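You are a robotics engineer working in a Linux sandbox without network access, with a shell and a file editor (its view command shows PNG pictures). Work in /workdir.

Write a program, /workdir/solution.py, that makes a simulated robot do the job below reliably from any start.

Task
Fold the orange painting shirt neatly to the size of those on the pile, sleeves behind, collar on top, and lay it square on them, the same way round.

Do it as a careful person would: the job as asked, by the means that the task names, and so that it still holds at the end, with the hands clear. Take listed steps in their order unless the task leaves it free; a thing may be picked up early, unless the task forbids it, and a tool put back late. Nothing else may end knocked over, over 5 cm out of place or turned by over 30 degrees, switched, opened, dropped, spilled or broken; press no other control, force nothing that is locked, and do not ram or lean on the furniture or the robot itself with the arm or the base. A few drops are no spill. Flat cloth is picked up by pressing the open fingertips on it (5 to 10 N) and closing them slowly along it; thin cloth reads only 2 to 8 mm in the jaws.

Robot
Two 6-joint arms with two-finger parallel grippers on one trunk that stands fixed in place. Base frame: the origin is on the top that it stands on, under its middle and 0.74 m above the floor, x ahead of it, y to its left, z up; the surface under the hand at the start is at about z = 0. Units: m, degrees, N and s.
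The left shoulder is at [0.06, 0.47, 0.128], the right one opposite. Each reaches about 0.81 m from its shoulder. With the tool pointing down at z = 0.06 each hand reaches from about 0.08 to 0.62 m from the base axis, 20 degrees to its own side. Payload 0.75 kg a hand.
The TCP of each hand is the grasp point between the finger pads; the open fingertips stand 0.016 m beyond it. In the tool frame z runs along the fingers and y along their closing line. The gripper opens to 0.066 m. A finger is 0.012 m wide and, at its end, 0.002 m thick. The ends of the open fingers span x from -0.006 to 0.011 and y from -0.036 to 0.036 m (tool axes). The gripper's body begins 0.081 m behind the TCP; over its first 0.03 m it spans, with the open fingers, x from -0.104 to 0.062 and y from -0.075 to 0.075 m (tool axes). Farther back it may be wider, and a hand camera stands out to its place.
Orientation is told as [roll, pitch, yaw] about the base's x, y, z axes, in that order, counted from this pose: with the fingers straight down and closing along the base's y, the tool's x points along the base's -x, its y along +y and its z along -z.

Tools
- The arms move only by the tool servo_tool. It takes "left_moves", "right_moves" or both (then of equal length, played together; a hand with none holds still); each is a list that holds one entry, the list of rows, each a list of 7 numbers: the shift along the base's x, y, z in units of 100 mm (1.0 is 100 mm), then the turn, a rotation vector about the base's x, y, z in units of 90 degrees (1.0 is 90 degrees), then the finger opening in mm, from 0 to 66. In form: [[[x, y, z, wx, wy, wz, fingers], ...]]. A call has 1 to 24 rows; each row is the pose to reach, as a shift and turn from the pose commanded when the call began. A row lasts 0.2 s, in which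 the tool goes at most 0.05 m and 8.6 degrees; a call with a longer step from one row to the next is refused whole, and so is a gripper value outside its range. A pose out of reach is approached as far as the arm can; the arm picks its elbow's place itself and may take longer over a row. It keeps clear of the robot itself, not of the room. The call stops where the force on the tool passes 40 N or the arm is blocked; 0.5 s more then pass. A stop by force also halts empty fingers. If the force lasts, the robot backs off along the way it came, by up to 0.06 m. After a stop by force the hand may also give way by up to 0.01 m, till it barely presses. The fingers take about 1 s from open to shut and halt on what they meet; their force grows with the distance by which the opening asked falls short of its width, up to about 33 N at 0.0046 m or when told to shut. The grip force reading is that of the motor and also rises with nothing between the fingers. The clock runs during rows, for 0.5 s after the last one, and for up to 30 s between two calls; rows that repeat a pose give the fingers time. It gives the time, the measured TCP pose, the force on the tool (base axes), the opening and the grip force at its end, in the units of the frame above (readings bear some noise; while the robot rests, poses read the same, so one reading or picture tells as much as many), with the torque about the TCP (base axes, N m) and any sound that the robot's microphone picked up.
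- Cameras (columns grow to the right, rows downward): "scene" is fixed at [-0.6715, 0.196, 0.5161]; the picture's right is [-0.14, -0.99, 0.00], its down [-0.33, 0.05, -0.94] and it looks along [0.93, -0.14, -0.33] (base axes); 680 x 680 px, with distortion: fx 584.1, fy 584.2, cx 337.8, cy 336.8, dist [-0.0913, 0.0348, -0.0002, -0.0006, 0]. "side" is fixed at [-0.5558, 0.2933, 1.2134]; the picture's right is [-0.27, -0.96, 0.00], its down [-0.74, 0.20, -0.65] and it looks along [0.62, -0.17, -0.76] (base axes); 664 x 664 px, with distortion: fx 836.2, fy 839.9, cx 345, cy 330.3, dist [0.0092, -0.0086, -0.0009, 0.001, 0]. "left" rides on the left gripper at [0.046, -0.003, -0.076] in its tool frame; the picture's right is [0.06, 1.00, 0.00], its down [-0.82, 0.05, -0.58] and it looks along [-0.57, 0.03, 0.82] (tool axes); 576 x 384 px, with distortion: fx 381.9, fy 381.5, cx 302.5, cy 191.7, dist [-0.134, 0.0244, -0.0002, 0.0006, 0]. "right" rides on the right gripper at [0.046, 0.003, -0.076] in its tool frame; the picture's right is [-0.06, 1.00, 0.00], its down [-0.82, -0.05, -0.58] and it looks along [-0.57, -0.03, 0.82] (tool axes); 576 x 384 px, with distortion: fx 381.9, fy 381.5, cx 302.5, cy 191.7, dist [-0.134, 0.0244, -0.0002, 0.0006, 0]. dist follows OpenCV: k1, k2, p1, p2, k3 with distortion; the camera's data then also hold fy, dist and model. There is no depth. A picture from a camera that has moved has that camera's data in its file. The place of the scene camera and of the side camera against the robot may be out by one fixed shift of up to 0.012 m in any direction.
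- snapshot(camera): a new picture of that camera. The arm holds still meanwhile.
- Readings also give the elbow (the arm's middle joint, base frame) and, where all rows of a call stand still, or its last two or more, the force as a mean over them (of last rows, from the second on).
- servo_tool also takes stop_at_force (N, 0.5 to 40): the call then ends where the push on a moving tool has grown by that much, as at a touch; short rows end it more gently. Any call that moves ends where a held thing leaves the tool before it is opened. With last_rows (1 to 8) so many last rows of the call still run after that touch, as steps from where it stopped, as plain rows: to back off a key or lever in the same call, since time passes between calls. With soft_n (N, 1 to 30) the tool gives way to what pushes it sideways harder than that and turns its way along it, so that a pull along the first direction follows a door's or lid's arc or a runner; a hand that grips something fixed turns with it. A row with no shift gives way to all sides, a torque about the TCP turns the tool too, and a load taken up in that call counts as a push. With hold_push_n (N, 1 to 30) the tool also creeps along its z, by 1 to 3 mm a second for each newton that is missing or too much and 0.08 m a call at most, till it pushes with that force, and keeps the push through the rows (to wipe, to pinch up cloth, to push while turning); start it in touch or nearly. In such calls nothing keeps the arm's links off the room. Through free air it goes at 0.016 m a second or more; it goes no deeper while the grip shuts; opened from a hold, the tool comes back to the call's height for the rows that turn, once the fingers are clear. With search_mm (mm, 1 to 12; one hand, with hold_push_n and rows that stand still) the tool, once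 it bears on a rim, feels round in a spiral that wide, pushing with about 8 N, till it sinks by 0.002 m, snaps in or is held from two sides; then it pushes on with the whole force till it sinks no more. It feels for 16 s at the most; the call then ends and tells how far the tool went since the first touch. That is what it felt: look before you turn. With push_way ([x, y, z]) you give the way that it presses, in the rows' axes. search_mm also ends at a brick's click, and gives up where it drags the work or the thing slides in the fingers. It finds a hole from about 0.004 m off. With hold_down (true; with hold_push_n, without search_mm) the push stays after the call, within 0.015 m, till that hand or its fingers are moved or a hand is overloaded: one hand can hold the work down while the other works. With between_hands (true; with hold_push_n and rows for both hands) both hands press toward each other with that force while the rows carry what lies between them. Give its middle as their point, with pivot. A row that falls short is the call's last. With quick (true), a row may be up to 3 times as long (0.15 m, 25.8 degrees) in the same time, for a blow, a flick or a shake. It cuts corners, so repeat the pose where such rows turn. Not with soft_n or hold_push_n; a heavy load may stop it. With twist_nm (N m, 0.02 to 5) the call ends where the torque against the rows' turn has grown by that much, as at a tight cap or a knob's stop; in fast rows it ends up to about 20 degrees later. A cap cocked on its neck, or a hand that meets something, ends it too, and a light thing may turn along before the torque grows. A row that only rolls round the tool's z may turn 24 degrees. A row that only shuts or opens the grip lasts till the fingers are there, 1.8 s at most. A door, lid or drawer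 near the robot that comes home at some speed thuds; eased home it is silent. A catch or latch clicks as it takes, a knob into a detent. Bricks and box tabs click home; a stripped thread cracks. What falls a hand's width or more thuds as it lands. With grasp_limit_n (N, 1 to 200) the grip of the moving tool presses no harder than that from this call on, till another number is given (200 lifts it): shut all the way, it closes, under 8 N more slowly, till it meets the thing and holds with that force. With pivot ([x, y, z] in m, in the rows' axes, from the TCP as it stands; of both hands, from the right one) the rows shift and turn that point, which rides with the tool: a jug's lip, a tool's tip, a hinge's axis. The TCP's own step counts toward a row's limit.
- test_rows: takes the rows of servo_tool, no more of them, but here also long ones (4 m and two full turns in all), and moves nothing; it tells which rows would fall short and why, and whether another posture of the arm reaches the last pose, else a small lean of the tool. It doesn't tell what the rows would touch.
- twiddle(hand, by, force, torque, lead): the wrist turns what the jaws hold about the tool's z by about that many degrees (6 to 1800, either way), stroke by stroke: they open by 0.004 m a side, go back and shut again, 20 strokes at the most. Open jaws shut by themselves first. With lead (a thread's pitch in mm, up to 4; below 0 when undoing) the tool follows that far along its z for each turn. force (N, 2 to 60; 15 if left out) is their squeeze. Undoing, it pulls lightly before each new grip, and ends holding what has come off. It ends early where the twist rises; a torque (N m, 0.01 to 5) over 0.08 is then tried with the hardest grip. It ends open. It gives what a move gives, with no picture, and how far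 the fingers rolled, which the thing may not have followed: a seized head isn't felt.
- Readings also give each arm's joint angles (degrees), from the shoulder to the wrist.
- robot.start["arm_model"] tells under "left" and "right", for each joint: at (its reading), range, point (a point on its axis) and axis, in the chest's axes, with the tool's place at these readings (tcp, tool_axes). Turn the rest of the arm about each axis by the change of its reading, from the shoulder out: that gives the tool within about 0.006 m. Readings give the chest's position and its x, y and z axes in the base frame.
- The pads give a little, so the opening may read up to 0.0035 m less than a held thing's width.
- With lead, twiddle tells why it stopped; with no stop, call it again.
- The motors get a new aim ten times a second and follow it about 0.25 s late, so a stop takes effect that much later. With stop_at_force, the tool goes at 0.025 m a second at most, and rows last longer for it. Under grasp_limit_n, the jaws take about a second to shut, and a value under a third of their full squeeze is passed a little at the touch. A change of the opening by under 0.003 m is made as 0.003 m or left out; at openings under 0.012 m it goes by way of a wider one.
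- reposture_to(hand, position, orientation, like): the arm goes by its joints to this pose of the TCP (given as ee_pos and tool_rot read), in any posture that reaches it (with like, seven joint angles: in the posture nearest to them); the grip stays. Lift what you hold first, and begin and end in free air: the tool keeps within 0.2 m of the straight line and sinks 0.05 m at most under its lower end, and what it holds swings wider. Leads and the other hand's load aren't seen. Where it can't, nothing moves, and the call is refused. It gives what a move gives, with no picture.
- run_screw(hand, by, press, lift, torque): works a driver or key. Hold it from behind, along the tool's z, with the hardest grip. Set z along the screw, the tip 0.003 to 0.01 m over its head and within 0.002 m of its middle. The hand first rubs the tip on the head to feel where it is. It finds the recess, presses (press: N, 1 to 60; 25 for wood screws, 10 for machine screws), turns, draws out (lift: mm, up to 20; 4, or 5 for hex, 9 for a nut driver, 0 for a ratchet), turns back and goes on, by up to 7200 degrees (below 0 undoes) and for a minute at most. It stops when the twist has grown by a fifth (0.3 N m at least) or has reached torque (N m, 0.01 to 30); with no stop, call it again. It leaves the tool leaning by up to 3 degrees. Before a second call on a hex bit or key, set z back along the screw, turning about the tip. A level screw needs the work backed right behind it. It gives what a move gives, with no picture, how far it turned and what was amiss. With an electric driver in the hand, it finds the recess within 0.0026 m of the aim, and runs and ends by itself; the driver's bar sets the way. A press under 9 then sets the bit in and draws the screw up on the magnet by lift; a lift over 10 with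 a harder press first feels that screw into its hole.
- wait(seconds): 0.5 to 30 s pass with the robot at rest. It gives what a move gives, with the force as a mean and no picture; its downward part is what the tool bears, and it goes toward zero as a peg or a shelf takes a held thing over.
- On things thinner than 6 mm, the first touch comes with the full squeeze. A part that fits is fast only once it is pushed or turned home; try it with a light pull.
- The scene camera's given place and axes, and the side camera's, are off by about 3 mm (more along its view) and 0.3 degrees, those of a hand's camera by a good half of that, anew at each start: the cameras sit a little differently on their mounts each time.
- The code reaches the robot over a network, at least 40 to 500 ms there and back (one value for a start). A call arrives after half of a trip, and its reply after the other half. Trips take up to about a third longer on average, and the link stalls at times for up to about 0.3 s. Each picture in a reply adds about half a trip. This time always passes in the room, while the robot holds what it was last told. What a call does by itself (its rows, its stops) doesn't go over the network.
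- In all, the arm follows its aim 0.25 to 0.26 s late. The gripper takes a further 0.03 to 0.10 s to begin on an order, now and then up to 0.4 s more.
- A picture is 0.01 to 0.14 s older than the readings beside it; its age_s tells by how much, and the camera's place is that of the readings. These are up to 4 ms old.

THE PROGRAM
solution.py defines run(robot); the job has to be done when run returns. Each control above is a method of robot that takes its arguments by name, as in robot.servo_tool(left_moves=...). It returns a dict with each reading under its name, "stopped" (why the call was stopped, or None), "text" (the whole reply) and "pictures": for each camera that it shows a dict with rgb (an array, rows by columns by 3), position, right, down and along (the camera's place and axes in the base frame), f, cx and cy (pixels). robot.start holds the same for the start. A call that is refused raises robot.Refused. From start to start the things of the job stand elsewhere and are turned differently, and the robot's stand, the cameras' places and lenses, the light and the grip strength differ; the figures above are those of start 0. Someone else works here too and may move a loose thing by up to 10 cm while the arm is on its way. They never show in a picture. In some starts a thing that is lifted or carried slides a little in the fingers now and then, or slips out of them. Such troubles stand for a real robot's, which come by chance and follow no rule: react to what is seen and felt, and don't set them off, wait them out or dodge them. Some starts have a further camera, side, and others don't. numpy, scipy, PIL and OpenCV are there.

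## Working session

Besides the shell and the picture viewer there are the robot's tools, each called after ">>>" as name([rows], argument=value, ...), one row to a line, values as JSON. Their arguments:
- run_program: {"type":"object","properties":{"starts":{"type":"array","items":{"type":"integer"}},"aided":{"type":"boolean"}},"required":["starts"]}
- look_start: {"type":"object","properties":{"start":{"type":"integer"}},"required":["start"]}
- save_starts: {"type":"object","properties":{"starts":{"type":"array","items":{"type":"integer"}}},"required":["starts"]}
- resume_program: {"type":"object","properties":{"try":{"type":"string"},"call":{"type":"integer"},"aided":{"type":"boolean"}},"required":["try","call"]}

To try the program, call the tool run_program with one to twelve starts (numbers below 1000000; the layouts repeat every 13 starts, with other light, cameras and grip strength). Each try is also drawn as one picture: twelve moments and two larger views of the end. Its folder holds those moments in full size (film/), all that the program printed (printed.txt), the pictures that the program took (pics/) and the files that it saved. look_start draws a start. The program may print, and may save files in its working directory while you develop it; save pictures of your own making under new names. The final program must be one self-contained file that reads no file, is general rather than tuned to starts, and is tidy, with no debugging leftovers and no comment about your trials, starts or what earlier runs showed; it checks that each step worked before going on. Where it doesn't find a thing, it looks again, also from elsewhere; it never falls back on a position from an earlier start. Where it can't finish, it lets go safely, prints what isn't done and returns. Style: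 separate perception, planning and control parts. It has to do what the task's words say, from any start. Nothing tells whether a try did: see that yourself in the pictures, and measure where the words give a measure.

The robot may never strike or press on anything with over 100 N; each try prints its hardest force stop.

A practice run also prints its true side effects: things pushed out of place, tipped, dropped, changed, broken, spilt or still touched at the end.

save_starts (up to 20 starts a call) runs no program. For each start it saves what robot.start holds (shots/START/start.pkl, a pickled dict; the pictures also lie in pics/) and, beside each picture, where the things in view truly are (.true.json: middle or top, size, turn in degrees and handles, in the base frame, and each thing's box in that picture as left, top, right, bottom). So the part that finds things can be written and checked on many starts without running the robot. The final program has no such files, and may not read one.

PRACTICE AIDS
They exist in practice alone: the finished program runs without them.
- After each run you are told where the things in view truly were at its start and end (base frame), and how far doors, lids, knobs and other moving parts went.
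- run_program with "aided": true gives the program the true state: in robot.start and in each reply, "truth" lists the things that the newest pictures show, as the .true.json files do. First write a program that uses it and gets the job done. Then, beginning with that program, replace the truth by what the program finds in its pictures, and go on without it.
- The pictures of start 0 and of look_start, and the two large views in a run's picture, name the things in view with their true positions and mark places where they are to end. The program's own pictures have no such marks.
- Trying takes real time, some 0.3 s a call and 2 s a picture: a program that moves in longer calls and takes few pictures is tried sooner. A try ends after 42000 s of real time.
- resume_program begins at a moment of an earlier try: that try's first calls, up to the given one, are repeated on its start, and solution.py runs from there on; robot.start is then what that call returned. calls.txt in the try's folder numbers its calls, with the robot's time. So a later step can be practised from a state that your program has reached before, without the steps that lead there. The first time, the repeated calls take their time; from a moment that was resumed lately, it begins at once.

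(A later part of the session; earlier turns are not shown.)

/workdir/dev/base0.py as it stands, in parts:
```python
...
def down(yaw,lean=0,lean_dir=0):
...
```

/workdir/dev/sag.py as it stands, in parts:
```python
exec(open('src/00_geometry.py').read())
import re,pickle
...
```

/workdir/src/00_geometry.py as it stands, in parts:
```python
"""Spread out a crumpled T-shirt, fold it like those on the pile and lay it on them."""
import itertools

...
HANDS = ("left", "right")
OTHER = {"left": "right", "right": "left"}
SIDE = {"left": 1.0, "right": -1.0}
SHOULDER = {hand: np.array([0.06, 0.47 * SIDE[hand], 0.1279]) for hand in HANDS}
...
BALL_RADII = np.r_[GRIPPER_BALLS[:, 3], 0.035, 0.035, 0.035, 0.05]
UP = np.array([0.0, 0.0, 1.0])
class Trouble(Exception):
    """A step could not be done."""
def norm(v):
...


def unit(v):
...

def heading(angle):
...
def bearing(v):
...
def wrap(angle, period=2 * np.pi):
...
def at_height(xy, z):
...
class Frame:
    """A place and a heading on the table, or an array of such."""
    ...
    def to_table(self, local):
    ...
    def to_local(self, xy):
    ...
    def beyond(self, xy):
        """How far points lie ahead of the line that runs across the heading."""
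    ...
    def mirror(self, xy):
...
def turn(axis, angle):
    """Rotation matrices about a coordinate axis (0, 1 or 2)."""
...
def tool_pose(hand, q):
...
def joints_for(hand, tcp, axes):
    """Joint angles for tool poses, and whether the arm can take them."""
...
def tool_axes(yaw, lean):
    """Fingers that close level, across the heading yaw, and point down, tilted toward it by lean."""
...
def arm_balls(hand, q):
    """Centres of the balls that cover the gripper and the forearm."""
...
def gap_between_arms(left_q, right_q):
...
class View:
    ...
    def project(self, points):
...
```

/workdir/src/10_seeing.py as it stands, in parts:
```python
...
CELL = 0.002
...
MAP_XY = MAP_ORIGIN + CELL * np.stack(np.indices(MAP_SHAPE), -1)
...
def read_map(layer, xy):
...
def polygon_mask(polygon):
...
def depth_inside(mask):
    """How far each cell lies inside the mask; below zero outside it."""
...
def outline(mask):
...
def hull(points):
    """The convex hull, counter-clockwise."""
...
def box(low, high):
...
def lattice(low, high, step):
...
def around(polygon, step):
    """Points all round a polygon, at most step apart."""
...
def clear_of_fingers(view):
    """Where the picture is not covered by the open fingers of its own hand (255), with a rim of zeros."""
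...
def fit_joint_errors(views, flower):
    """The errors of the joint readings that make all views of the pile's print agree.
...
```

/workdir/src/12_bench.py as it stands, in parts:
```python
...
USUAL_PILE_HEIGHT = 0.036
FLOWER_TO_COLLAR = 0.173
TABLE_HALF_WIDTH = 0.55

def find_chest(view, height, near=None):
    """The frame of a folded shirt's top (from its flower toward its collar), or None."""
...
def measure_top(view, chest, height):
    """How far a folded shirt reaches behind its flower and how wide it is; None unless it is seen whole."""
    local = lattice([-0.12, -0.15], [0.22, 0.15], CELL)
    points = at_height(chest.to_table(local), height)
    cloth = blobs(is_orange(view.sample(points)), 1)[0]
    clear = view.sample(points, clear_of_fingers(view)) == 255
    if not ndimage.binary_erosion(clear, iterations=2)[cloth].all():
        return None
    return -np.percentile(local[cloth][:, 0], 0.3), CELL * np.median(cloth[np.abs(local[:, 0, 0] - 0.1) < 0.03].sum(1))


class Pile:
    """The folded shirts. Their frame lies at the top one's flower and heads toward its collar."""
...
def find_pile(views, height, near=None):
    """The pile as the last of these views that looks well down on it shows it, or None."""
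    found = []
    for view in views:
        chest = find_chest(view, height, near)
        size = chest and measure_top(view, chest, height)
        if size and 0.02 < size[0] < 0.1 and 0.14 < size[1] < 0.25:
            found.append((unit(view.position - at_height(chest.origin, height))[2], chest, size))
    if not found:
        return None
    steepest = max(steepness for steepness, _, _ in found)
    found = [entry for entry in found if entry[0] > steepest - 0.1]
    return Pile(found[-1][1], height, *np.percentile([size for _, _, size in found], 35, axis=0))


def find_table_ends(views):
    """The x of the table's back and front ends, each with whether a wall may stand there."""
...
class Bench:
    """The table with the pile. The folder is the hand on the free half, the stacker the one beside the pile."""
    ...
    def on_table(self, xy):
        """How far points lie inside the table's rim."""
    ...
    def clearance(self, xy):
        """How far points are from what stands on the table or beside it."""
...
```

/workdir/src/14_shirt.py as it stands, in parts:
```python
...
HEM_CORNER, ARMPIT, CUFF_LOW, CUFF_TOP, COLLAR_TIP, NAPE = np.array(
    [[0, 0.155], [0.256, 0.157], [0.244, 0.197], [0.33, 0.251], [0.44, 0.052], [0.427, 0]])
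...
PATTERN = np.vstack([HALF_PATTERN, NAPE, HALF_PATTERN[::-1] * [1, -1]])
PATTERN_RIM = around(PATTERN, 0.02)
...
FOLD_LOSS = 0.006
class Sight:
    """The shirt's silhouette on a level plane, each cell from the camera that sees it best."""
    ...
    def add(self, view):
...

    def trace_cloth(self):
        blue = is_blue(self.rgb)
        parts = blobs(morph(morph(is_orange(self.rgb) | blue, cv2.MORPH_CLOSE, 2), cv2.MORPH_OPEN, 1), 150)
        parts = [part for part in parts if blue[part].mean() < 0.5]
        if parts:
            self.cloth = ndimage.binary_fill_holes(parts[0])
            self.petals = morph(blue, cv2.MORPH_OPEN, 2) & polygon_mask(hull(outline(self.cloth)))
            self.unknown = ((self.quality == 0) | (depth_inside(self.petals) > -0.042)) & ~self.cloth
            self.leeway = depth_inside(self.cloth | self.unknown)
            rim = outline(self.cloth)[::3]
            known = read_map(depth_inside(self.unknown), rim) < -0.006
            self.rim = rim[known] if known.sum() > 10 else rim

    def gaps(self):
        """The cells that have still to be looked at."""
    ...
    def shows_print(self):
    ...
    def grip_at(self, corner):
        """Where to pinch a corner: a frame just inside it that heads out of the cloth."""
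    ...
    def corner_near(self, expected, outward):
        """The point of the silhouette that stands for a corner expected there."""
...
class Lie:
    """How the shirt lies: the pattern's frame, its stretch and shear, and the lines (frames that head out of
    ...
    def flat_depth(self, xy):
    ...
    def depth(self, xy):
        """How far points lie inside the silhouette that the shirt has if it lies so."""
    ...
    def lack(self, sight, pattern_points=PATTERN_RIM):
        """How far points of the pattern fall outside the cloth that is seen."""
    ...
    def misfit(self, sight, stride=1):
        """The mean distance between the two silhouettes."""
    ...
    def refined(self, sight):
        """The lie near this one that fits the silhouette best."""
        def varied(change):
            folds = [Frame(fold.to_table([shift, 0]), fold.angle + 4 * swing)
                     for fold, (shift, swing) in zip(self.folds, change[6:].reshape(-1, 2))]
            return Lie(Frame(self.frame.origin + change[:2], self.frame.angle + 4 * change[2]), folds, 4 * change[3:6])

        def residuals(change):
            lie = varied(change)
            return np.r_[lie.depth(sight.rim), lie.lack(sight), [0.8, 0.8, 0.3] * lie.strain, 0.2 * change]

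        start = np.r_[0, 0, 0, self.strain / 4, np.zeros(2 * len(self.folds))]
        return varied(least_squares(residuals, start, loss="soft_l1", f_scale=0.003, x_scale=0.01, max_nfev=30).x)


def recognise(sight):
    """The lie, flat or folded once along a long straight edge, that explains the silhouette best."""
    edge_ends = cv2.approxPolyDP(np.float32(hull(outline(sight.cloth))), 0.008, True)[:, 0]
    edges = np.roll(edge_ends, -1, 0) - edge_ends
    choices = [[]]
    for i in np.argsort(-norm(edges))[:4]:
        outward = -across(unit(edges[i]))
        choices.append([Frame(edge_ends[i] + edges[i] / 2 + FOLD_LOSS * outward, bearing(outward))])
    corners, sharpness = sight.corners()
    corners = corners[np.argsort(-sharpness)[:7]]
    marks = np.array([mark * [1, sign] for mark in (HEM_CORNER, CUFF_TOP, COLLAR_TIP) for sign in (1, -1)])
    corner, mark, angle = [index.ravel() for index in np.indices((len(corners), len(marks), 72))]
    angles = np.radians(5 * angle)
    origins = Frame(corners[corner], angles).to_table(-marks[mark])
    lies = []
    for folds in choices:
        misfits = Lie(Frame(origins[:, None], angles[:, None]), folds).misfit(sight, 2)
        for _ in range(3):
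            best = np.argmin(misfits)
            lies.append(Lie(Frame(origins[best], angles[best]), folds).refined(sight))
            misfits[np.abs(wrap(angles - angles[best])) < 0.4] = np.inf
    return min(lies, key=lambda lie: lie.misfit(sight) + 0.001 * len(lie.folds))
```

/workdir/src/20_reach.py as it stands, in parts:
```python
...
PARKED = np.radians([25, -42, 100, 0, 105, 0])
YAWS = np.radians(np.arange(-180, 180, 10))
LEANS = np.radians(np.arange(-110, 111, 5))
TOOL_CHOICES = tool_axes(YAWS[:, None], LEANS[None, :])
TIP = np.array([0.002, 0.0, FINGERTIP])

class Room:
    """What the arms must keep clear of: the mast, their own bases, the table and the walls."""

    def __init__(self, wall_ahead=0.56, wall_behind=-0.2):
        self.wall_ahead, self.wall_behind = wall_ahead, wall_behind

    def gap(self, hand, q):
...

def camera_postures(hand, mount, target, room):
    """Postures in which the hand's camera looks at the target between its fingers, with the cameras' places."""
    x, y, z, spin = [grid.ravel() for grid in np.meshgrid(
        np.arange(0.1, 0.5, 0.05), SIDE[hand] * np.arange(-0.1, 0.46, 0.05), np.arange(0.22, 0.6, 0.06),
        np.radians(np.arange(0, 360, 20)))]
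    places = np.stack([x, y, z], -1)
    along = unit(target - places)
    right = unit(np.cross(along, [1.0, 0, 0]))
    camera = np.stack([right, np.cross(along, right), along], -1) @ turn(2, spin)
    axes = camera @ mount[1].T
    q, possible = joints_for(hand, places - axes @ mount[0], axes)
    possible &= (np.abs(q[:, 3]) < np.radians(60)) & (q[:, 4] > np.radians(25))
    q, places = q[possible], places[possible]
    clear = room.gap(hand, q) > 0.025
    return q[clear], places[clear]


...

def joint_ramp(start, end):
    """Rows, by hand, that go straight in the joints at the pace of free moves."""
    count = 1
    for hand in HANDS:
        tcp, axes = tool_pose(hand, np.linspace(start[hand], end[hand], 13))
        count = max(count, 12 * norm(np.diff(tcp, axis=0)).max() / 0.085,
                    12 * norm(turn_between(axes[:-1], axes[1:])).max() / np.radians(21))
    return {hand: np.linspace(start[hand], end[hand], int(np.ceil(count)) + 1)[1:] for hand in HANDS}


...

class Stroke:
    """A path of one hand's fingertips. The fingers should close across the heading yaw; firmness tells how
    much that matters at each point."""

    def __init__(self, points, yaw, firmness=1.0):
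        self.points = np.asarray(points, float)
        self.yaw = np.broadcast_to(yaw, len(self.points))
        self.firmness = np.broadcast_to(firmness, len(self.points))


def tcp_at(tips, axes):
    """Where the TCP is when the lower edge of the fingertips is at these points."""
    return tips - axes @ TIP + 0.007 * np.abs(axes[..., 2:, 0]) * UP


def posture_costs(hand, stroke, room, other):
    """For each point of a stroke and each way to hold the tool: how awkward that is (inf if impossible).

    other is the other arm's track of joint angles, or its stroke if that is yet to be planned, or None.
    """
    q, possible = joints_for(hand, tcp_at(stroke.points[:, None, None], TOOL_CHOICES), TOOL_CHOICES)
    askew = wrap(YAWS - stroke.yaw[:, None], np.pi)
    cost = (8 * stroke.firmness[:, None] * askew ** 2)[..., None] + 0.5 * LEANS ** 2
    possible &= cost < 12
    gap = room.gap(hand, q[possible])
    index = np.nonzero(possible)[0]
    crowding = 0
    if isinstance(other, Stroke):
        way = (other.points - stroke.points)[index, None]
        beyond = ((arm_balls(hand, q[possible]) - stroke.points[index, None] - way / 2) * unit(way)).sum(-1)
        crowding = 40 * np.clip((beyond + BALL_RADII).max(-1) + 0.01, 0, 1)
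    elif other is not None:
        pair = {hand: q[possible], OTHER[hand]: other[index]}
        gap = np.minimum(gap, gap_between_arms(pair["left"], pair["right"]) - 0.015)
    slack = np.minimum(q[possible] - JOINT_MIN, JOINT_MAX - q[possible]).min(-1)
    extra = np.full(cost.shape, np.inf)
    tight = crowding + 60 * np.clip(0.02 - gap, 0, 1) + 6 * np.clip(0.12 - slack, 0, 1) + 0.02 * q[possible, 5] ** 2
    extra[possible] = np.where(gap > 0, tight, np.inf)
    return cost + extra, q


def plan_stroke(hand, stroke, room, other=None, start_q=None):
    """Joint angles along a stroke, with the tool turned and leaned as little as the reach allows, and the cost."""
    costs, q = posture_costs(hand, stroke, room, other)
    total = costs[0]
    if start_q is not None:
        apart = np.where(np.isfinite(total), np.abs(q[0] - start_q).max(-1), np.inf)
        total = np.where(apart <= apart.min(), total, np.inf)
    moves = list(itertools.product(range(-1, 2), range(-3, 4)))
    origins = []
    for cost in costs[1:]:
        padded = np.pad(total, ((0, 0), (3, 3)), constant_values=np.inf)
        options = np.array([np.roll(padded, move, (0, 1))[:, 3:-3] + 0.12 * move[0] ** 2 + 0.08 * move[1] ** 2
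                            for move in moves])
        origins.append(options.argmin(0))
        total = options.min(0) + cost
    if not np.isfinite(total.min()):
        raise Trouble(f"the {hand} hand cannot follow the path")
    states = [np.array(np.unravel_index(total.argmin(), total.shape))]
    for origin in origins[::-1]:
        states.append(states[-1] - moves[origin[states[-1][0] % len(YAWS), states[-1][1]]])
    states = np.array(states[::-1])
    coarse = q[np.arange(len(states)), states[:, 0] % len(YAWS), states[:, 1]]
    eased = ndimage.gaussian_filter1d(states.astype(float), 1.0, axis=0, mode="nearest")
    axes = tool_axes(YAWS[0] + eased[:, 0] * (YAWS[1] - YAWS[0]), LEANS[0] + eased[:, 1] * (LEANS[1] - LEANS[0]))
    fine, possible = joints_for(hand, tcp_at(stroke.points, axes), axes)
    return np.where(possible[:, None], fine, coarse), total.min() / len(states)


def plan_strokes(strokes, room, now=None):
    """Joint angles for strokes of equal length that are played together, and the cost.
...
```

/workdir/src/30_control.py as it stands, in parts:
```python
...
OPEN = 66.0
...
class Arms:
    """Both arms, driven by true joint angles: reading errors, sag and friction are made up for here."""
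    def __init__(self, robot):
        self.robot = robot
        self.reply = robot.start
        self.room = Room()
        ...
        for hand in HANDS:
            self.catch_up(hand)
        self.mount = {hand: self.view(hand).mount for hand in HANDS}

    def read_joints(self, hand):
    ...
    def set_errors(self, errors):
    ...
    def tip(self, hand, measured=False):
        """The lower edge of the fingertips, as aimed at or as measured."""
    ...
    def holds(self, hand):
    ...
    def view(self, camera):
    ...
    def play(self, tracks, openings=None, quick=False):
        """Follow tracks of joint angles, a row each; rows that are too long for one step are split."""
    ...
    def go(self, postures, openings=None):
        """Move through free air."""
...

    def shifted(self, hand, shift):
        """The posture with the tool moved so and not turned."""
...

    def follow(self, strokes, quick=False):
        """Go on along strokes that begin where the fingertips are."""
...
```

View /workdir/v/a.png

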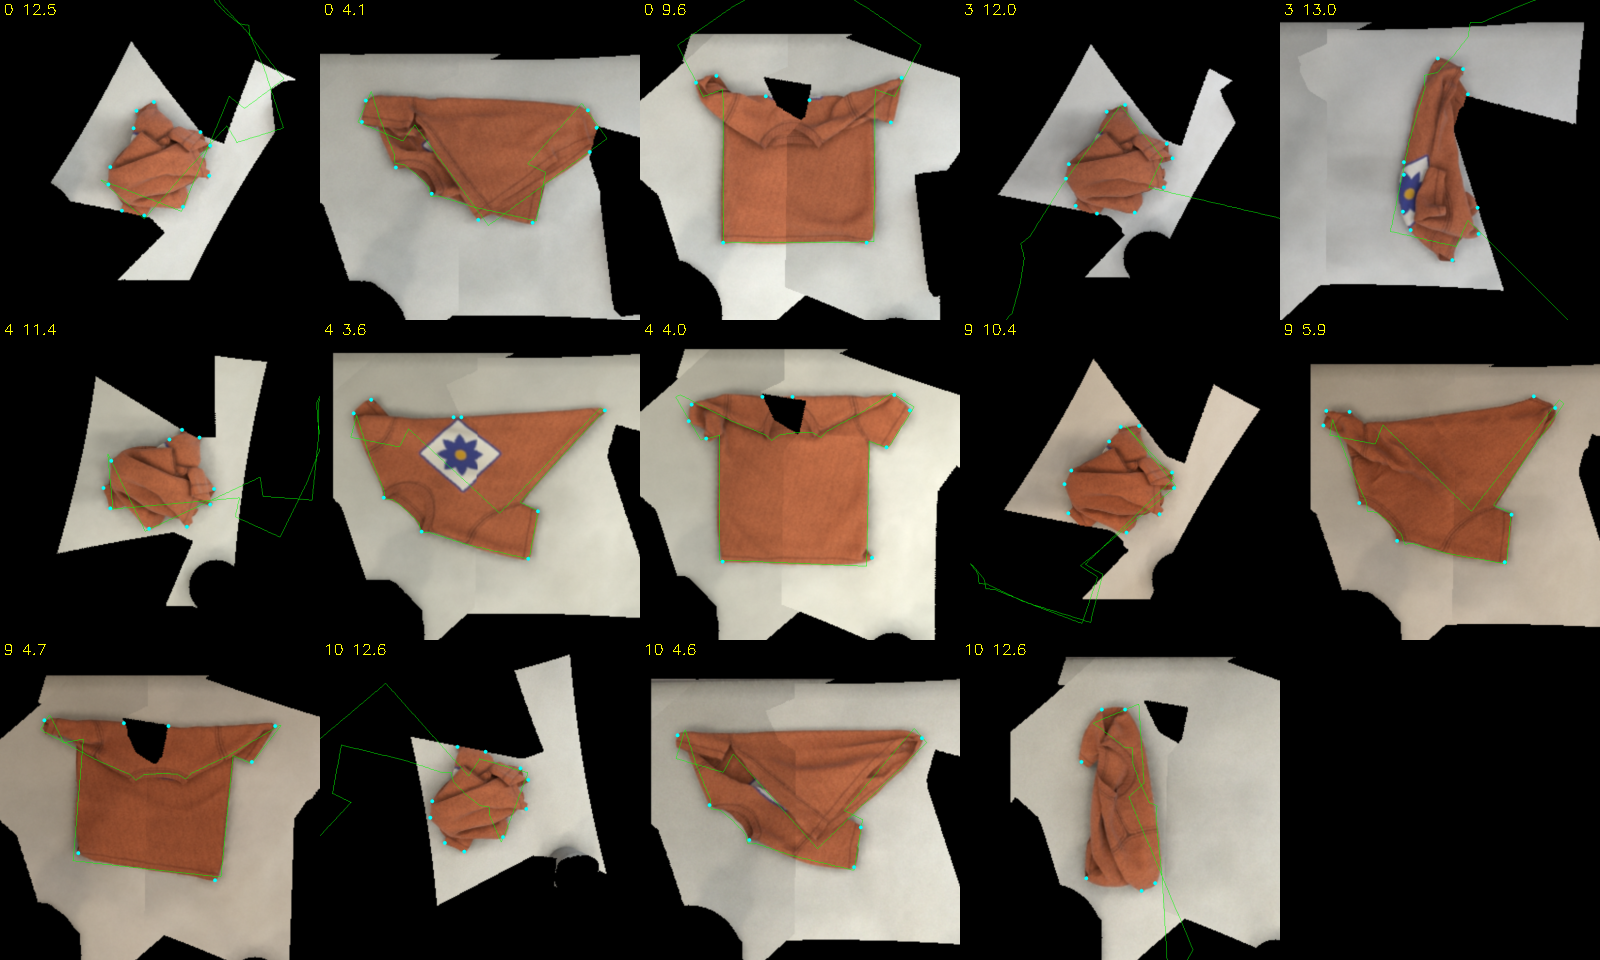

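```bash
cd /workdir; python3 - <<'E'
s=open('src/14_shirt.py').read()
s=s.replace('''            self.leeway = depth_inside(self.cloth | self.unknown)
''','''            may_hide = depth_inside(self.cloth) > np.where(self.bench.on_table(MAP_XY) > 0.004, -0.025, -0.1)
            self.leeway = depth_inside(self.cloth | (self.unknown & may_hide))
''')
s=s.replace('''            return np.r_[lie.depth(sight.rim), lie.lack(sight), [0.8, 0.8, 0.3] * lie.strain, 0.2 * change]
''','''            misses = np.r_[lie.depth(sight.rim), lie.lack(sight)]
            return np.r_[misses / np.hypot(1, misses / 0.005) ** 0.7, [0.8, 0.8, 0.3] * lie.strain, 0.2 * change]
''').replace('start, loss="soft_l1", f_scale=0.003, x_scale','start, x_scale')
open('src/14_shirt.py','w').write(s)

s=open('src/12_bench.py').read()
s=s.replace('''    return -np.percentile(local[cloth][:, 0], 0.3), CELL * np.median(cloth[np.abs(local[:, 0, 0] - 0.1) < 0.03].sum(1))
''','''    width = CELL * np.median(cloth[np.abs(local[:, 0, 0] - 0.1) < 0.03].sum(1))
    return ROUND_CORNER - np.percentile(local[cloth][:, 0], 0.3), width
''').replace("TABLE_HALF_WIDTH = 0.55","ROUND_CORNER = 0.008\nTABLE_HALF_WIDTH = 0.55")
s=s.replace('''    steepest = max(steepness for steepness, _, _ in found)
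    found = [entry for entry in found if entry[0] > steepest - 0.1]
    return Pile(found[-1][1], height, *np.percentile([size for _, _, size in found], 35, axis=0))
''','''    _, chest, _ = max(found, key=lambda entry: entry[0])
    return Pile(chest, height, *np.percentile([size for _, _, size in found], 25, axis=0))
''').replace("The pile as the last of these views that looks well down on it shows it, or None.","The pile, placed by the view that looks most steeply down on it, or None.")
open('src/12_bench.py','w').write(s)

s=open('src/20_reach.py').read()
s=s.replace("TOOL_CHOICES = tool_axes(YAWS[:, None], LEANS[None, :])\n","")
a=s.index('def camera_postures'); b=s.index('def joint_ramp')
s=s[:a]+'''def camera_postures(view, places, along, room):
    """Postures that put the hand's camera at such places, looking along such ways; with its places and axes."""
    right = unit(np.cross(along, [1.0, 0, 0]))
    spins = turn(2, np.radians(np.arange(0, 360, 20)))
    cameras = (np.stack([right, np.cross(along, right), along], -1)[:, None] @ spins).reshape(-1, 3, 3)
    places = np.repeat(places, len(spins), 0)
    axes = cameras @ view.mount[1].T
    q, possible = joints_for(view.hand, places - axes @ view.mount[0], axes)
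    possible &= (np.abs(q[:, 3]) < np.radians(60)) & (q[:, 4] > np.radians(25))
    possible[possible] = room.gap(view.hand, q[possible]) > 0.025
    return q[possible], places[possible], cameras[possible]


def calibration_postures(view, flower, room, seed):
    """Postures on the hand's own side that look at the print from all round, in the order of the wrist's roll."""
    side = SIDE[view.hand]
    places = lattice([0.1, -0.1, 0.22], [0.45, 0.45, 0.57], 0.05).reshape(-1, 3) * [1, side, 1]
    q, places, _ = camera_postures(view, places, unit(flower - places), room)
    own_side = (side * arm_balls(view.hand, q)[..., 1] - BALL_RADII).min(-1) > 0.03
    steepness = np.where(own_side & (q[:, 0] < np.radians(100)), unit(places - flower)[:, 2], 0)
    q = q[steepness > min(0.55, 0.8 * steepness.max())]
    scaled = q * [2, 2, 1.5, 1.5, 1.5, 0.7]
    chosen = [np.random.default_rng(seed).integers(len(q))]
    while len(chosen) < 8:
        chosen.append(np.argmax(norm(scaled[:, None] - scaled[chosen]).min(1)))
    return sorted(q[chosen], key=lambda posture: posture[5])


class Lookouts:
    """The postures from which a hand's camera looks down on the table while the other arm is parked."""

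    def __init__(self, view, room):
        self.view, self.clear = copy.copy(view), clear_of_fingers(view)
        spots = lattice([0.04, -0.07], [0.46, 0.42], 0.07).reshape(-1, 2) * [1, SIDE[view.hand]]
        places = np.vstack([at_height(spots, height) for height in (0.44, 0.56)])
        ways = unit(at_height(np.vstack([[0, 0], 0.35 * heading(np.arange(6) * np.pi / 3)]), -1))
        q, places, axes = camera_postures(
            view, np.repeat(places, len(ways), 0), np.tile(ways, (len(places), 1)), room)
        pair = {view.hand: q, OTHER[view.hand]: PARKED}
        free = gap_between_arms(pair["left"], pair["right"]) > 0.08
        self.q, self.view.position, self.view.axes = q[free], places[free, None], axes[free]

    def best(self, points, now, used):
        """The posture that sees most of the points most steeply and is unlike those used, with its worth."""
        columns, rows = np.moveaxis(self.view.project(points).astype(int), -1, 0)
        seen = self.clear[rows.clip(0, self.clear.shape[0] - 1), columns.clip(0, self.clear.shape[1] - 1)] > 0
        steepness = unit(self.view.position - points)[..., 2]
        worth = (seen * np.where(steepness > 0.81, steepness, 0.3 * steepness)).mean(1)
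        worth -= 0.01 * np.abs(self.q - now).max(1)
        for posture in used:
            worth -= np.abs(self.q - posture).max(1) < 0.3
        return worth.max(), self.q[np.argmax(worth)]


'''+s[b:]
a=s.index('class Stroke'); b=s.index('def tcp_at')
s=s[:a]+'''class Stroke:
    """A path of one hand's fingertips, from rows of x, y, z, yaw, lean and firmness. The tool should be held
    as tool_axes(yaw, lean) tells; the firmness is how much the yaw matters there."""

    def __init__(self, rows):
        self.points = rows[:, :3]
        self.yaw, self.lean, self.firmness = rows[:, 3:].T

    def axes(self, index, yaw_offset, lean_offset):
        return tool_axes(self.yaw[index] + yaw_offset, self.lean[index] * np.cos(yaw_offset) + lean_offset)


'''+s[b:]
a=s.index('    q, possible = joints_for(hand, tcp_at(stroke.points[:, None, None], TOOL'); b=s.index('    possible &= cost < 12')
s=s[:a]+'''    axes = stroke.axes(np.arange(len(stroke.points))[:, None, None], YAWS[:, None], LEANS)
    q, possible = joints_for(hand, tcp_at(stroke.points[:, None, None], axes), axes)
    cost = (8 * stroke.firmness[:, None] * wrap(YAWS, np.pi) ** 2)[..., None] + 0.5 * LEANS ** 2
'''+s[b:]
s=s.replace('''    axes = tool_axes(YAWS[0] + eased[:, 0] * (YAWS[1] - YAWS[0]), LEANS[0] + eased[:, 1] * (LEANS[1] - LEANS[0]))
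''','''    offsets = [YAWS[0], LEANS[0]] + eased * [YAWS[1] - YAWS[0], LEANS[1] - LEANS[0]]
    axes = stroke.axes(np.arange(len(states)), *offsets.T)
''')
a=s.index('def trace')
s=s[:a]+'''def waypoint(points, yaw, firmness, lean=0.0):
    """The rows of all hands' strokes at one moment."""
    return np.column_stack([points, *np.broadcast_arrays(yaw, lean, firmness, points[:, 0])[:3]])


def trace(waypoints):
    """Rows (moment by hand by column) that lead through the waypoints, all hands in step."""
    rows = [np.array(waypoints[:1])]
    for a, b in zip(waypoints, waypoints[1:]):
        count = max(norm((b - a)[:, :3]).max() / 0.041, np.abs(b - a)[:, 3:5].max() / np.radians(14), 1)
        rows.append(np.linspace(a, b, int(np.ceil(count)) + 1)[1:])
    return np.concatenate(rows)


'''
s=s.replace("def __init__(self, wall_ahead=0.56, wall_behind=-0.2):","def __init__(self, wall_behind=-0.2, wall_ahead=0.56):")
open('src/20_reach.py','w').write(s)
s=open('src/00_geometry.py').read()
s=s.replace("import itertools","import copy\nimport itertools")
open('src/00_geometry.py','w').write(s)

s=open('src/30_control.py').read()
s=s.replace('''        self.mount = {hand: self.view(hand).mount for hand in HANDS}
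''','')
a=s.index('    def follow(')
s=s[:a]+'''    def take_up(self, postures, opening=OPEN):
        """Go to these postures with empty hands; an arm that has none is parked."""
        goal = {hand: np.r_[PARKED[:5], self.posture[hand][5]] for hand in HANDS}
        goal = {hand: q for hand, q in goal.items()
                if np.abs(q - self.posture[hand]).max() > 1e-3 or self.opening[hand] != OPEN}
        if goal or postures:
            self.go({**goal, **postures}, {hand: opening if hand in postures else OPEN for hand in HANDS})

    def pinch(self, move, deeper):
        """Press the open fingertips on the cloth, shut them and lift them a little."""
        rows = {}
        for hand, track in move.tracks.items():
            tcp, axes = tool_pose(hand, track[move.pinch])
            press = max(0.025 * norm((tcp - SHOULDER[hand])[:2]) ** 2 - 0.002, 0.001) + deeper
            poses = tcp + np.array([0.008, -press, -press - 2e-4, -press, -press - 2e-4, -press - 2e-4])[:, None] * UP
            rows[hand] = np.vstack([track[1:move.pinch], joints_for(hand, poses, axes)[0], track[move.pinch + 1]])
        openings = move.opening * np.r_[np.ones(move.pinch + 2), 0.7, 0.4, 0, 0]
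        self.play(rows, dict.fromkeys(rows, openings))

    def carry_out(self, move, deeper=0.0):
        """Pinch the cloth, carry it along the move's tracks, let go and draw back. False if a pinch missed."""
        self.take_up({hand: track[0] for hand, track in move.tracks.items()}, move.opening)
        self.pinch(move, deeper)
        held = all(self.holds(hand) for hand in move.tracks)
        if held:
            order = np.r_[move.pinch + 2:move.release + 1, move.release, move.release:move.count]
            shut = move.release - move.pinch
        else:
            order, shut = np.r_[move.pinch + 1, move.pinch - 1:-1:-1], 0
        openings = np.where(np.arange(len(order)) < shut, 0, move.parting)
        self.play({hand: track[order] for hand, track in move.tracks.items()}, dict.fromkeys(move.tracks, openings))
        return held

    def lead(self, hand, places):
        """Move one hand's fingertips on from where they are, through these places."""
        stroke = Stroke(trace([waypoint(np.array([place]), 0, 0) for place in [self.tip(hand), *places]])[:, 0])
        tracks, _ = plan_strokes({hand: stroke}, self.room, self.posture)
        self.play({hand: tracks[hand][1:]})

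    def open(self, hands, opening):
        self.play({hand: self.posture[hand][None] for hand in hands}, dict.fromkeys(hands, opening))


'''
a=s.index('    def shifted('); b=s.index('    def take_up(')
s=s[:a]+s[b:]
open('src/30_control.py','w').write(s)
E
cat > src/25_moves.py <<'E'
# ======================================================================================
# Planning: what to do with the cloth
# ======================================================================================

HOVER, LOW = 0.075, 0.012
LONGEST_HANG = 0.51
BITE = 0.026
LAY_SWEEP = 0.06
LAY_SLANT = 0.0
IRONING = 0.03


class Move:
    """Joint tracks that come down on the first waypoint, pinch there, let go at the last and draw back."""

    def __init__(self, room, hands, waypoints, opening, outcome, parting=0.03, wipe=(0, 0)):
        def displaced(rows, shift, rise):
            return rows + np.r_[shift, rise, 0, 0, 0]

        first, last = waypoints[0], waypoints[-1]
        approach = trace([displaced(first, (0, 0), HOVER), first])
        carry = trace([first, displaced(first, (0, 0), 0.012), *waypoints[1:]])[1:]
        wiping = [displaced(last, wipe, 0.003)] if norm(wipe) else []
        rows = np.concatenate([approach, carry, trace([last, *wiping, displaced(last, wipe, HOVER)])[1:]])
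        self.pinch, self.release, self.count = len(approach) - 1, len(approach) + len(carry) - 1, len(rows)
        self.opening, self.parting, self.outcome = 1000 * opening, 1000 * parting, outcome
        self.tracks, self.cost = plan_strokes({hand: Stroke(rows[:, i]) for i, hand in enumerate(hands)}, room,
                                              {hand: PARKED for hand in HANDS if hand not in hands})


def first_possible(plan, options, most):
    """The plan for the first of the options that the arms can follow, or None."""
    for option in itertools.islice(options, most):
        try:
            return plan(*option)
        except Trouble:
            continue
    return None


def awkwardness(hand, tips):
    """Roughly how far (m) places of the fingertips lie outside the hand's easy reach."""
    offset, height = tips[..., :2] - SHOULDER[hand][:2], tips[..., 2]
    radius = norm(offset)
    past_middle = np.clip(0.1 - SIDE[hand] * tips[..., 1], 0, 0.1) / 0.1
    return (np.maximum(np.hypot(radius, height - 0.08) - 0.66, 0) + np.maximum(0.21 + 0.2 * height - radius, 0)
            + past_middle * np.maximum(0.1 - 0.1 * height - 0.1 * SIDE[hand] * tips[..., 1] - tips[..., 0], 0))


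def best_spots(bench, angles, body, marks, visits):
    """Frames on the table, the best first, in which a body of cloth lies free, its marks can be pinched and the
    hands reach the places that they visit; all these are given in the frame."""
    origins = lattice([0.0, -0.14], [0.54, 0.5], 0.02).reshape(-1, 2) * [1, bench.side]
    origins, angles = np.repeat(origins, len(angles), 0), np.tile(angles, len(origins))
    frames = Frame(origins[:, None], angles[:, None])
    body, marks = frames.to_table(body), frames.to_table(marks)
    cost = 4 * np.maximum(0.01 - bench.on_table(body), 0).mean(1) + 3 * np.maximum(0.012 - bench.clearance(body), 0).max(1)
    cost += (2 * np.maximum(0.025 - bench.on_table(marks), 0) + np.maximum(0.045 - bench.clearance(marks), 0)).sum(1)
    for hand, places in visits.items():
        tips = at_height(frames.to_table(places[:, :2]), places[:, 2])
        cost += awkwardness(hand, tips).sum(1) + 0.1 * ((norm(tips - SHOULDER[hand]) - 0.45) ** 2).mean(1)
    while True:
        best = np.argmin(cost)
        yield Frame(origins[best], angles[best])
        cost[norm(origins - origins[best]) + 0.2 * np.abs(angles - angles[best]) < 0.05] = np.inf


def laying_path(ends, depths, way, sweep, floor=0.0):
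    """Places (moment by hand) that lay hanging cloth down along a way, so that the hands end at these points.

    depths tells how much cloth hangs under each hand; its lower end is first swept along so that it trails.
    """
    depths = np.asarray(depths, float)
    stages = [(-0.03, sweep), (0.02, 0.8 * sweep), (0.09, 0), (depths.min() - LOW, 0), (depths.max() - LOW, 0)]
    places = [at_height(ends - way * (np.maximum(depths - laid, 0) + lag + 0.008)[:, None],
                        floor + np.maximum(depths - laid, LOW)) for laid, lag in dict.fromkeys(stages)]
    places[0][:, :2] = places[1][:, :2] - 0.02 * way
    return np.array(places + [at_height(ends, floor + LOW)])


def lift_and_lay(starts, yaw, twist, laying, firmness):
    """Waypoints that lift cloth from the starts, turn it by the twist on the way and follow the laying path."""
    tops = laying[0]
    middle, arms = starts.mean(0), (starts - starts.mean(0))[:, :2]
    waypoints = [waypoint(starts, yaw, 3)]
    for travel, rise in ((0.05, 0.3), (0.35, 0.7), (0.7, 0.95)):
        tilt = rise * (tops[:, 2] - tops[:, 2].mean())
        spread = np.sqrt(np.maximum(norm(arms) ** 2 - tilt ** 2, 0))[:, None] * heading(bearing(arms) + travel * twist)
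        centre = middle + np.array([travel, travel, rise]) * (tops.mean(0) - middle)
        waypoints.append(waypoint(centre + at_height(spread, tilt), yaw + travel * twist, firmness))
    return waypoints + [waypoint(places, yaw + twist, firmness) for places in laying]


def plan_drawing_out(bench, room, sight, corners):
    """One hand lifts the shirt by one of these corners and lays it down at full length."""
    body = box([-LONGEST_HANG, -0.07], [0, 0.07])
    laying = laying_path(np.zeros((1, 2)), [LONGEST_HANG], np.array([1.0, 0]), 0.02)
    tail = np.array([[-0.4, 0, 0]])
    angles = bench.side * np.radians(np.arange(50, 131, 10))
    spot = next(best_spots(bench, angles, around(body, 0.07), np.array([[0, 0], [-0.47, 0]]),
                           {bench.folder: laying[[0, 2, -1], 0], bench.stacker: tail}))
    laying = at_height(spot.to_table(laying[..., :2]), laying[..., 2])

    def plan(corner):
        grip = sight.grip_at(corner)
        waypoints = lift_and_lay(at_height(grip.origin[None], 0), grip.angle, 0, laying, 0)
        waypoints[0][:, 5] = 0.5
        return Move(room, [bench.folder], waypoints, 0.04, spot.to_table(body), parting=0.04)

    return first_possible(plan, zip(corners), 6)


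def plan_two_handed_lay(bench, room, starts, ends, body, way, angles, marks, opening):
    """Folder and stacker lift the cloth at the starts and lay it down where there is room. Their ends, the body of
    the cloth, the way of laying it and the marks that are to be pinched next are given in the cloth's frame."""
    hands = [bench.folder, bench.stacker]
    laying = laying_path(ends, ends @ way - (body @ way).min() - opening / 2, way, LAY_SWEEP)
    visits = {hand: np.vstack([laying[[0, 2, -1], i], at_height(marks[i], 0)]) for i, hand in enumerate(hands)}
    yaw = bearing(starts[0] - starts[1])

    def plan(spot):
        places = at_height(spot.to_table(laying[..., :2]), laying[..., 2])
        before, after = wrap(np.array([yaw, bearing(places[-1, 0] - places[-1, 1])]) - bench.side * np.pi / 2)
        waypoints = lift_and_lay(at_height(starts, 0), yaw, after - before, places, 0.12)
        return Move(room, hands, waypoints, opening, spot.to_table(body))

    return first_possible(plan, zip(best_spots(bench, angles, around(body, 0.05), np.vstack(marks), visits)), 3)


def within_reach(bench, grips):
    """Whether the folder can take the first of two points while the stacker takes the second."""
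    strain = max(awkwardness(hand, at_height(grip, 0)) for hand, grip in zip((bench.folder, bench.stacker), grips))
    return strain < 0.1 and bench.side * unit(grips[0] - grips[1])[1] > -0.35 and bench.on_table(grips).min() > 0.012


def plan_stretching(bench, room, sight):
    """Both hands lift a drawn-out shirt by its two ends, so that it falls open, and lay it down."""
    corners, sharpness = sight.corners()
    pairs = sorted(itertools.permutations(range(len(corners)), 2),
                   key=lambda pair: -norm(corners[pair[0]] - corners[pair[1]]) - 0.05 * sharpness[list(pair)].sum())
    options = [np.array([sight.grip_at(corners[i]).origin for i in pair]) for pair in pairs
               if norm(corners[pair[0]] - corners[pair[1]]) > 0.36]

    def plan(grips):
        half = norm(grips[0] - grips[1]) / 2
        ends = np.array([[half, 0], [-half, 0]])
        moves = []
        for sign in (1, -1):
            body = np.vstack([1.1 * ends, [[-0.8 * half, -0.25 * sign], [0.8 * half, -0.25 * sign]]])
            marks = [body[[0, 3]] * 0.85, body[[1, 2]] * 0.85]
            moves.append(plan_two_handed_lay(bench, room, grips, ends, body, np.array([0, sign]),
                                             bench.side * np.radians(np.arange(45, 136, 7.5)), marks, 0.036))
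        if not any(moves):
            raise Trouble("no room to lay the shirt")
        return min(filter(None, moves), key=lambda move: move.cost - 20 * min(bench.on_table(move.outcome).min(), 0))

    return first_possible(plan, zip(grips for grips in options if within_reach(bench, grips)), 2)


def side_grips(sight, lie, sign, mirrored=False):
    """Where to pinch the cuff and the hem corner of one side; None if either is missing or covered."""
    def place(pattern_point):
        xy = lie.place(np.asarray(pattern_point) * [1, sign])
        return lie.folds[0].mirror(xy) if mirrored else xy

    grips = []
    for corner, outward, inset in ((CUFF_TOP, [0, 1], [-0.002, 0]), (HEM_CORNER, [-1, 1], [0.017, 0])):
        expected = place(corner)
        found = sight.corner_near(expected, unit(place(corner + outward) - expected))
        grip = found + place(corner + inset - [0, BITE / 2]) - expected
        if read_map(depth_inside(sight.cloth), grip) < 0.005:
            grip = sight.grip_at(found).origin
        covered = any(lie.flat_depth(grip if mirrored else fold.mirror(grip)) > -0.01 and fold.beyond(grip) < -0.045
                      for fold in lie.folds)
        if covered or norm(found - expected) > 0.05:
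            return None
        grips.append(grip)
    return np.array(grips)


def plan_spreading(bench, room, sight, lie):
    """Both hands lift the shirt by one side and lay it flat toward the robot, with its collar away from the pile."""
    options = []
    for sign, mirrored in itertools.product((1, -1), range(len(lie.folds) + 1)):
        grips = side_grips(sight, lie, sign, mirrored)
        if grips is not None and within_reach(bench, grips):
            turns_over = (sign != bench.side) != bool(mirrored)
            held = lie.frame.to_local(lie.folds[0].mirror(grips) if mirrored else grips) * [1, sign * bench.side]
            options.append((turns_over != sight.shows_print(), grips, held))
    way = heading(bench.side * (np.pi / 2 + LAY_SLANT))
    marks = [np.array([CUFF_TOP * [1, 0.95], CUFF_TOP * [1, -0.95], NAPE * 0.95]), HEM_CORNER * [[1, 0.9], [1, -0.9]]]
    for _, grips, held in sorted(options, key=lambda option: option[0]):
        move = plan_two_handed_lay(bench, room, grips, held - way * BITE / 2, PATTERN, way,
                                   bench.side * np.radians(np.arange(70, 131, 5)), marks, BITE + 0.004)
        if move:
            return move
    return None


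def side_fold(lie, sign, width):
    """The line about which one side is folded in. The strip tapers, so that its hem end hides under the rest."""
    ends = lie.place(np.array([[0, width / 2 - 0.008 + FOLD_LOSS], [0.42, width / 2 + 0.002 + FOLD_LOSS]]) * [1, sign])
    return Frame(ends.mean(0), bearing(ends[1] - ends[0]) + sign * np.pi / 2)


def folding_path(grips, fold, gathered, yaw, landing, lean=0.0):
    """Waypoints that carry pinched points over a fold line, low enough to leave the rest of the cloth lying."""
    reach = fold.beyond(grips) - gathered
    return [waypoint(at_height(grips - (travel * reach)[:, None] * fold.ahead, rise * reach + lift), yaw, firmness,
                     lean * (1 - travel))
            for travel, rise, lift, firmness in ((0, 0, 0, 3), (0.5, 0.5, 0.014, 1), (1, 0.8, 0.012, 1),
                                                 (1.5, 0.5, 0.004 + landing, 1), (2, 0, landing, 3))]


def plan_side_fold(bench, room, sight, lie, sign, fold):
    grips = side_grips(sight, lie, sign)
    if grips is None:
        raise Trouble("a corner of the shirt is hidden")
    waypoints = folding_path(grips, fold, BITE / 2, fold.angle + np.pi / 2, np.array([0.018, 0.014]))
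    outcome = np.where(fold.beyond(lie.place(PATTERN))[:, None] > 0, fold.origin, lie.place(PATTERN))
    return Move(room, [bench.folder, bench.stacker], waypoints, BITE + 0.004, outcome, 0.022, -IRONING * fold.ahead)


E
cat > src/40_job.py <<'E'
# ======================================================================================
# The job: look, act and check, step by step
# ======================================================================================


class Job:
    def __init__(self, robot):
        self.arms = Arms(robot)
        self.bench = None
        self.cameras = {hand: self.arms.view(hand) for hand in HANDS}
        self.lookouts = {hand: Lookouts(view, self.arms.room) for hand, view in self.cameras.items()}
        self.expected = None

    def view_of(self, points, used, hands=HANDS):
        """A picture of as many of the points as one camera can see, from another posture than those used."""
        points = points.reshape(-1, 3)
        points = points[::len(points) // 300 + 1]
        offers = {hand: self.lookouts[hand].best(points, self.arms.posture[hand], used.get(hand, [])) for hand in hands}
        hand = max(offers, key=lambda hand: offers[hand][0])
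        used.setdefault(hand, []).append(offers[hand][1])
        self.arms.take_up({hand: offers[hand][1]})
        return self.arms.view(hand)

    def search_pile(self):
        used = {}
        for spot in ([0.22, 0.25], [0.22, 0.25], [0.1, 0.2], [0.35, 0.3], [0.3, 0.1], [0.35, 0.45]):
            for hand in HANDS:
                area = np.multiply(spot, [1, SIDE[hand]]) + lattice([-0.2, -0.17], [0.2, 0.17], 0.03)
                pile = find_pile([self.view_of(at_height(area, 0), used, [hand])], USUAL_PILE_HEIGHT)
                if pile:
                    return pile
        raise Trouble("the pile of folded shirts was not found")

    def calibrate(self):
        """Find the errors of the arms' readings on the pile's print; gives the views taken and the print's place."""
        for seed in range(3):
            flower = at_height(self.search_pile().frame.origin, USUAL_PILE_HEIGHT)
            postures = [calibration_postures(self.cameras[hand], flower, self.arms.room, seed) for hand in HANDS]
            views = []
            for pair in zip(*postures):
                self.arms.take_up(dict(zip(HANDS, pair)))
                views += [self.arms.view(hand) for hand in HANDS]
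            errors, flower, agreeing = fit_joint_errors(views, flower)
            if all(sum(view.hand == hand for view in agreeing) >= 6 for hand in HANDS):
                self.arms.set_errors(errors)
                return agreeing, flower
        raise Trouble("the views of the pile do not agree")

    def settle_in(self):
        """Get to know the arms, the pile and the table."""
        views, flower = self.calibrate()
        for x, hand in itertools.product((-0.1, 0.5), HANDS):
            area = np.array([x, 0.2 * SIDE[hand]]) + lattice([-0.18, -0.08], [0.18, 0.08], 0.02)
            views.append(self.view_of(at_height(area, 0), {}, [hand]))
        self.bench = Bench(find_pile(views, flower[2], flower[:2]) or self.search_pile(), find_table_ends(views))
        self.arms.room = Room(*self.bench.walls)
        self.expected = box([0.05, 0], [0.35, 0.35 * self.bench.side])

    def check_pile(self):
        """Look whether the pile has moved. False if its top is not to be seen."""
        pile, used = self.bench.pile, {}
        for margin in (0.02, 0.08, 0.14):
            points = at_height(MAP_XY[polygon_mask(pile.corners(margin))], pile.height)
            chest = find_chest(self.view_of(points, used, [self.bench.stacker]), pile.height, pile.frame.origin)
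            if chest:
                pile.frame = chest
                return True
        return False

    def look(self, height=0.004):
        """The whole silhouette of the shirt."""
        self.check_pile()
        sight, used = Sight(self.bench, height), {}
        wanted = (depth_inside(polygon_mask(hull(self.expected))) > -0.02) & sight.ground
        for _ in range(7):
            sight.add(self.view_of(at_height(MAP_XY[wanted], height), used))
            wanted = sight.gaps()
            if wanted.sum() < 25:
                break
        if sight.cloth is None:
            raise Trouble("the shirt was not found")
        self.expected = outline(sight.cloth)
        return sight

    def act(self, move):
        """Carry out a move; a pinch that misses is tried once more, pressing harder."""
        if not (self.arms.carry_out(move) or self.arms.carry_out(move, 0.003)):
            return False
        self.expected = move.outcome
        return True

    def let_go(self):
        """Put down what the hands still hold on the free half of the table, and lift them clear."""
        arms = self.arms
        holding = [hand for hand in HANDS if arms.holds(hand)]
        for hand in sorted(HANDS, key=lambda hand: (hand in holding, self.bench and hand == self.bench.folder)):
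            try:
                if hand in holding and arms.opening[OTHER[hand]] > 0 and arms.tip(hand)[2] > 0.2:
                    arms.go({OTHER[hand]: PARKED})
                    spot = np.array([0.25, self.bench.side * (0.28 if hand == self.bench.folder else 0.15)])
                    arms.lead(hand, [at_height(spot * [1, 0.2], arms.tip(hand)[2]), at_height(spot, 0.05)])
                arms.open([hand], max(arms.opening[hand], 30))
                if arms.tip(hand)[2] < 0.12:
                    arms.lead(hand, [at_height(arms.tip(hand), 0.13)])
            except Trouble:
                arms.open([hand], OPEN)

    def spread(self):
        """Work the shirt open until it lies flat on its front; gives its silhouette and how it lies."""
        bench, room, stretched = self.bench, self.arms.room, False
        for _ in range(12):
            sight = self.look()
            lie = recognise(sight)
            flat = Lie(lie.frame).refined(sight)
            if is_flat(sight, flat) and not sight.shows_print():
                return sight, flat
            move = plan_spreading(bench, room, sight, lie) if lie.misfit(sight) < 0.011 else None
            if move is None and not stretched:
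                move = plan_stretching(bench, room, sight)
            stretched = move is not None
            if move is None:
                move = plan_drawing_out(bench, room, sight, lifting_corners(sight, lie))
            if move is None:
                raise Trouble("the shirt is out of reach")
            stretched &= self.act(move)
        raise Trouble("the shirt would not lie flat")
E
cat >> src/14_shirt.py <<'E'
def is_flat(sight, lie):
    """Whether the unfolded parts of the shirt lie as the pattern does, but for their outermost corners."""
    core = PATTERN_RIM[np.abs(PATTERN_RIM[:, 1]) < 0.11]
    return (lie.misfit(sight) < 0.008 and lie.lack(sight, core).max() < 0.018 and lie.lack(sight).max() < 0.045
            and abs(lie.strain[2]) < 0.1)


def lifting_corners(sight, lie):
    """The silhouette's corners, those first that are best to lift the shirt by: its collar, or what sticks out."""
    corners, sharpness = sight.corners()
    merit = norm(corners - MAP_XY[sight.cloth].mean(0)) + 0.1 * sharpness
    if lie.misfit(sight) < 0.008:
        tips = lie.place(COLLAR_TIP * [[1, 1], [1, -1]])
        merit += norm(corners[:, None] - np.vstack([tips] + [fold.mirror(tips) for fold in lie.folds])).min(1) < 0.025
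    return corners[np.argsort(-merit)]


E
python3 - <<'E'
s=open('/workdir/src/14_shirt.py').read()
s=s.replace('''    return min(lies, key=lambda lie: lie.misfit(sight) + 0.001 * len(lie.folds))
''','''    lie = min(lies, key=lambda lie: lie.misfit(sight) + 0.001 * len(lie.folds))
    for fold in lie.folds:
        if fold.beyond(lie.place([0.23, 0])) > 0:
            frame = Frame(fold.mirror(lie.frame.origin), 2 * fold.angle + np.pi - lie.frame.angle)
            return Lie(frame, [fold], lie.strain * [1, 1, -1])
    return lie
''').replace('''along a long straight edge, that explains the silhouette best."""''','''along a long straight edge, that explains the silhouette best.

    Its frame is that of the part with the middle of the shirt.
    """''')
open('/workdir/src/14_shirt.py','w').write(s)
E
```

```text
(no output)
```

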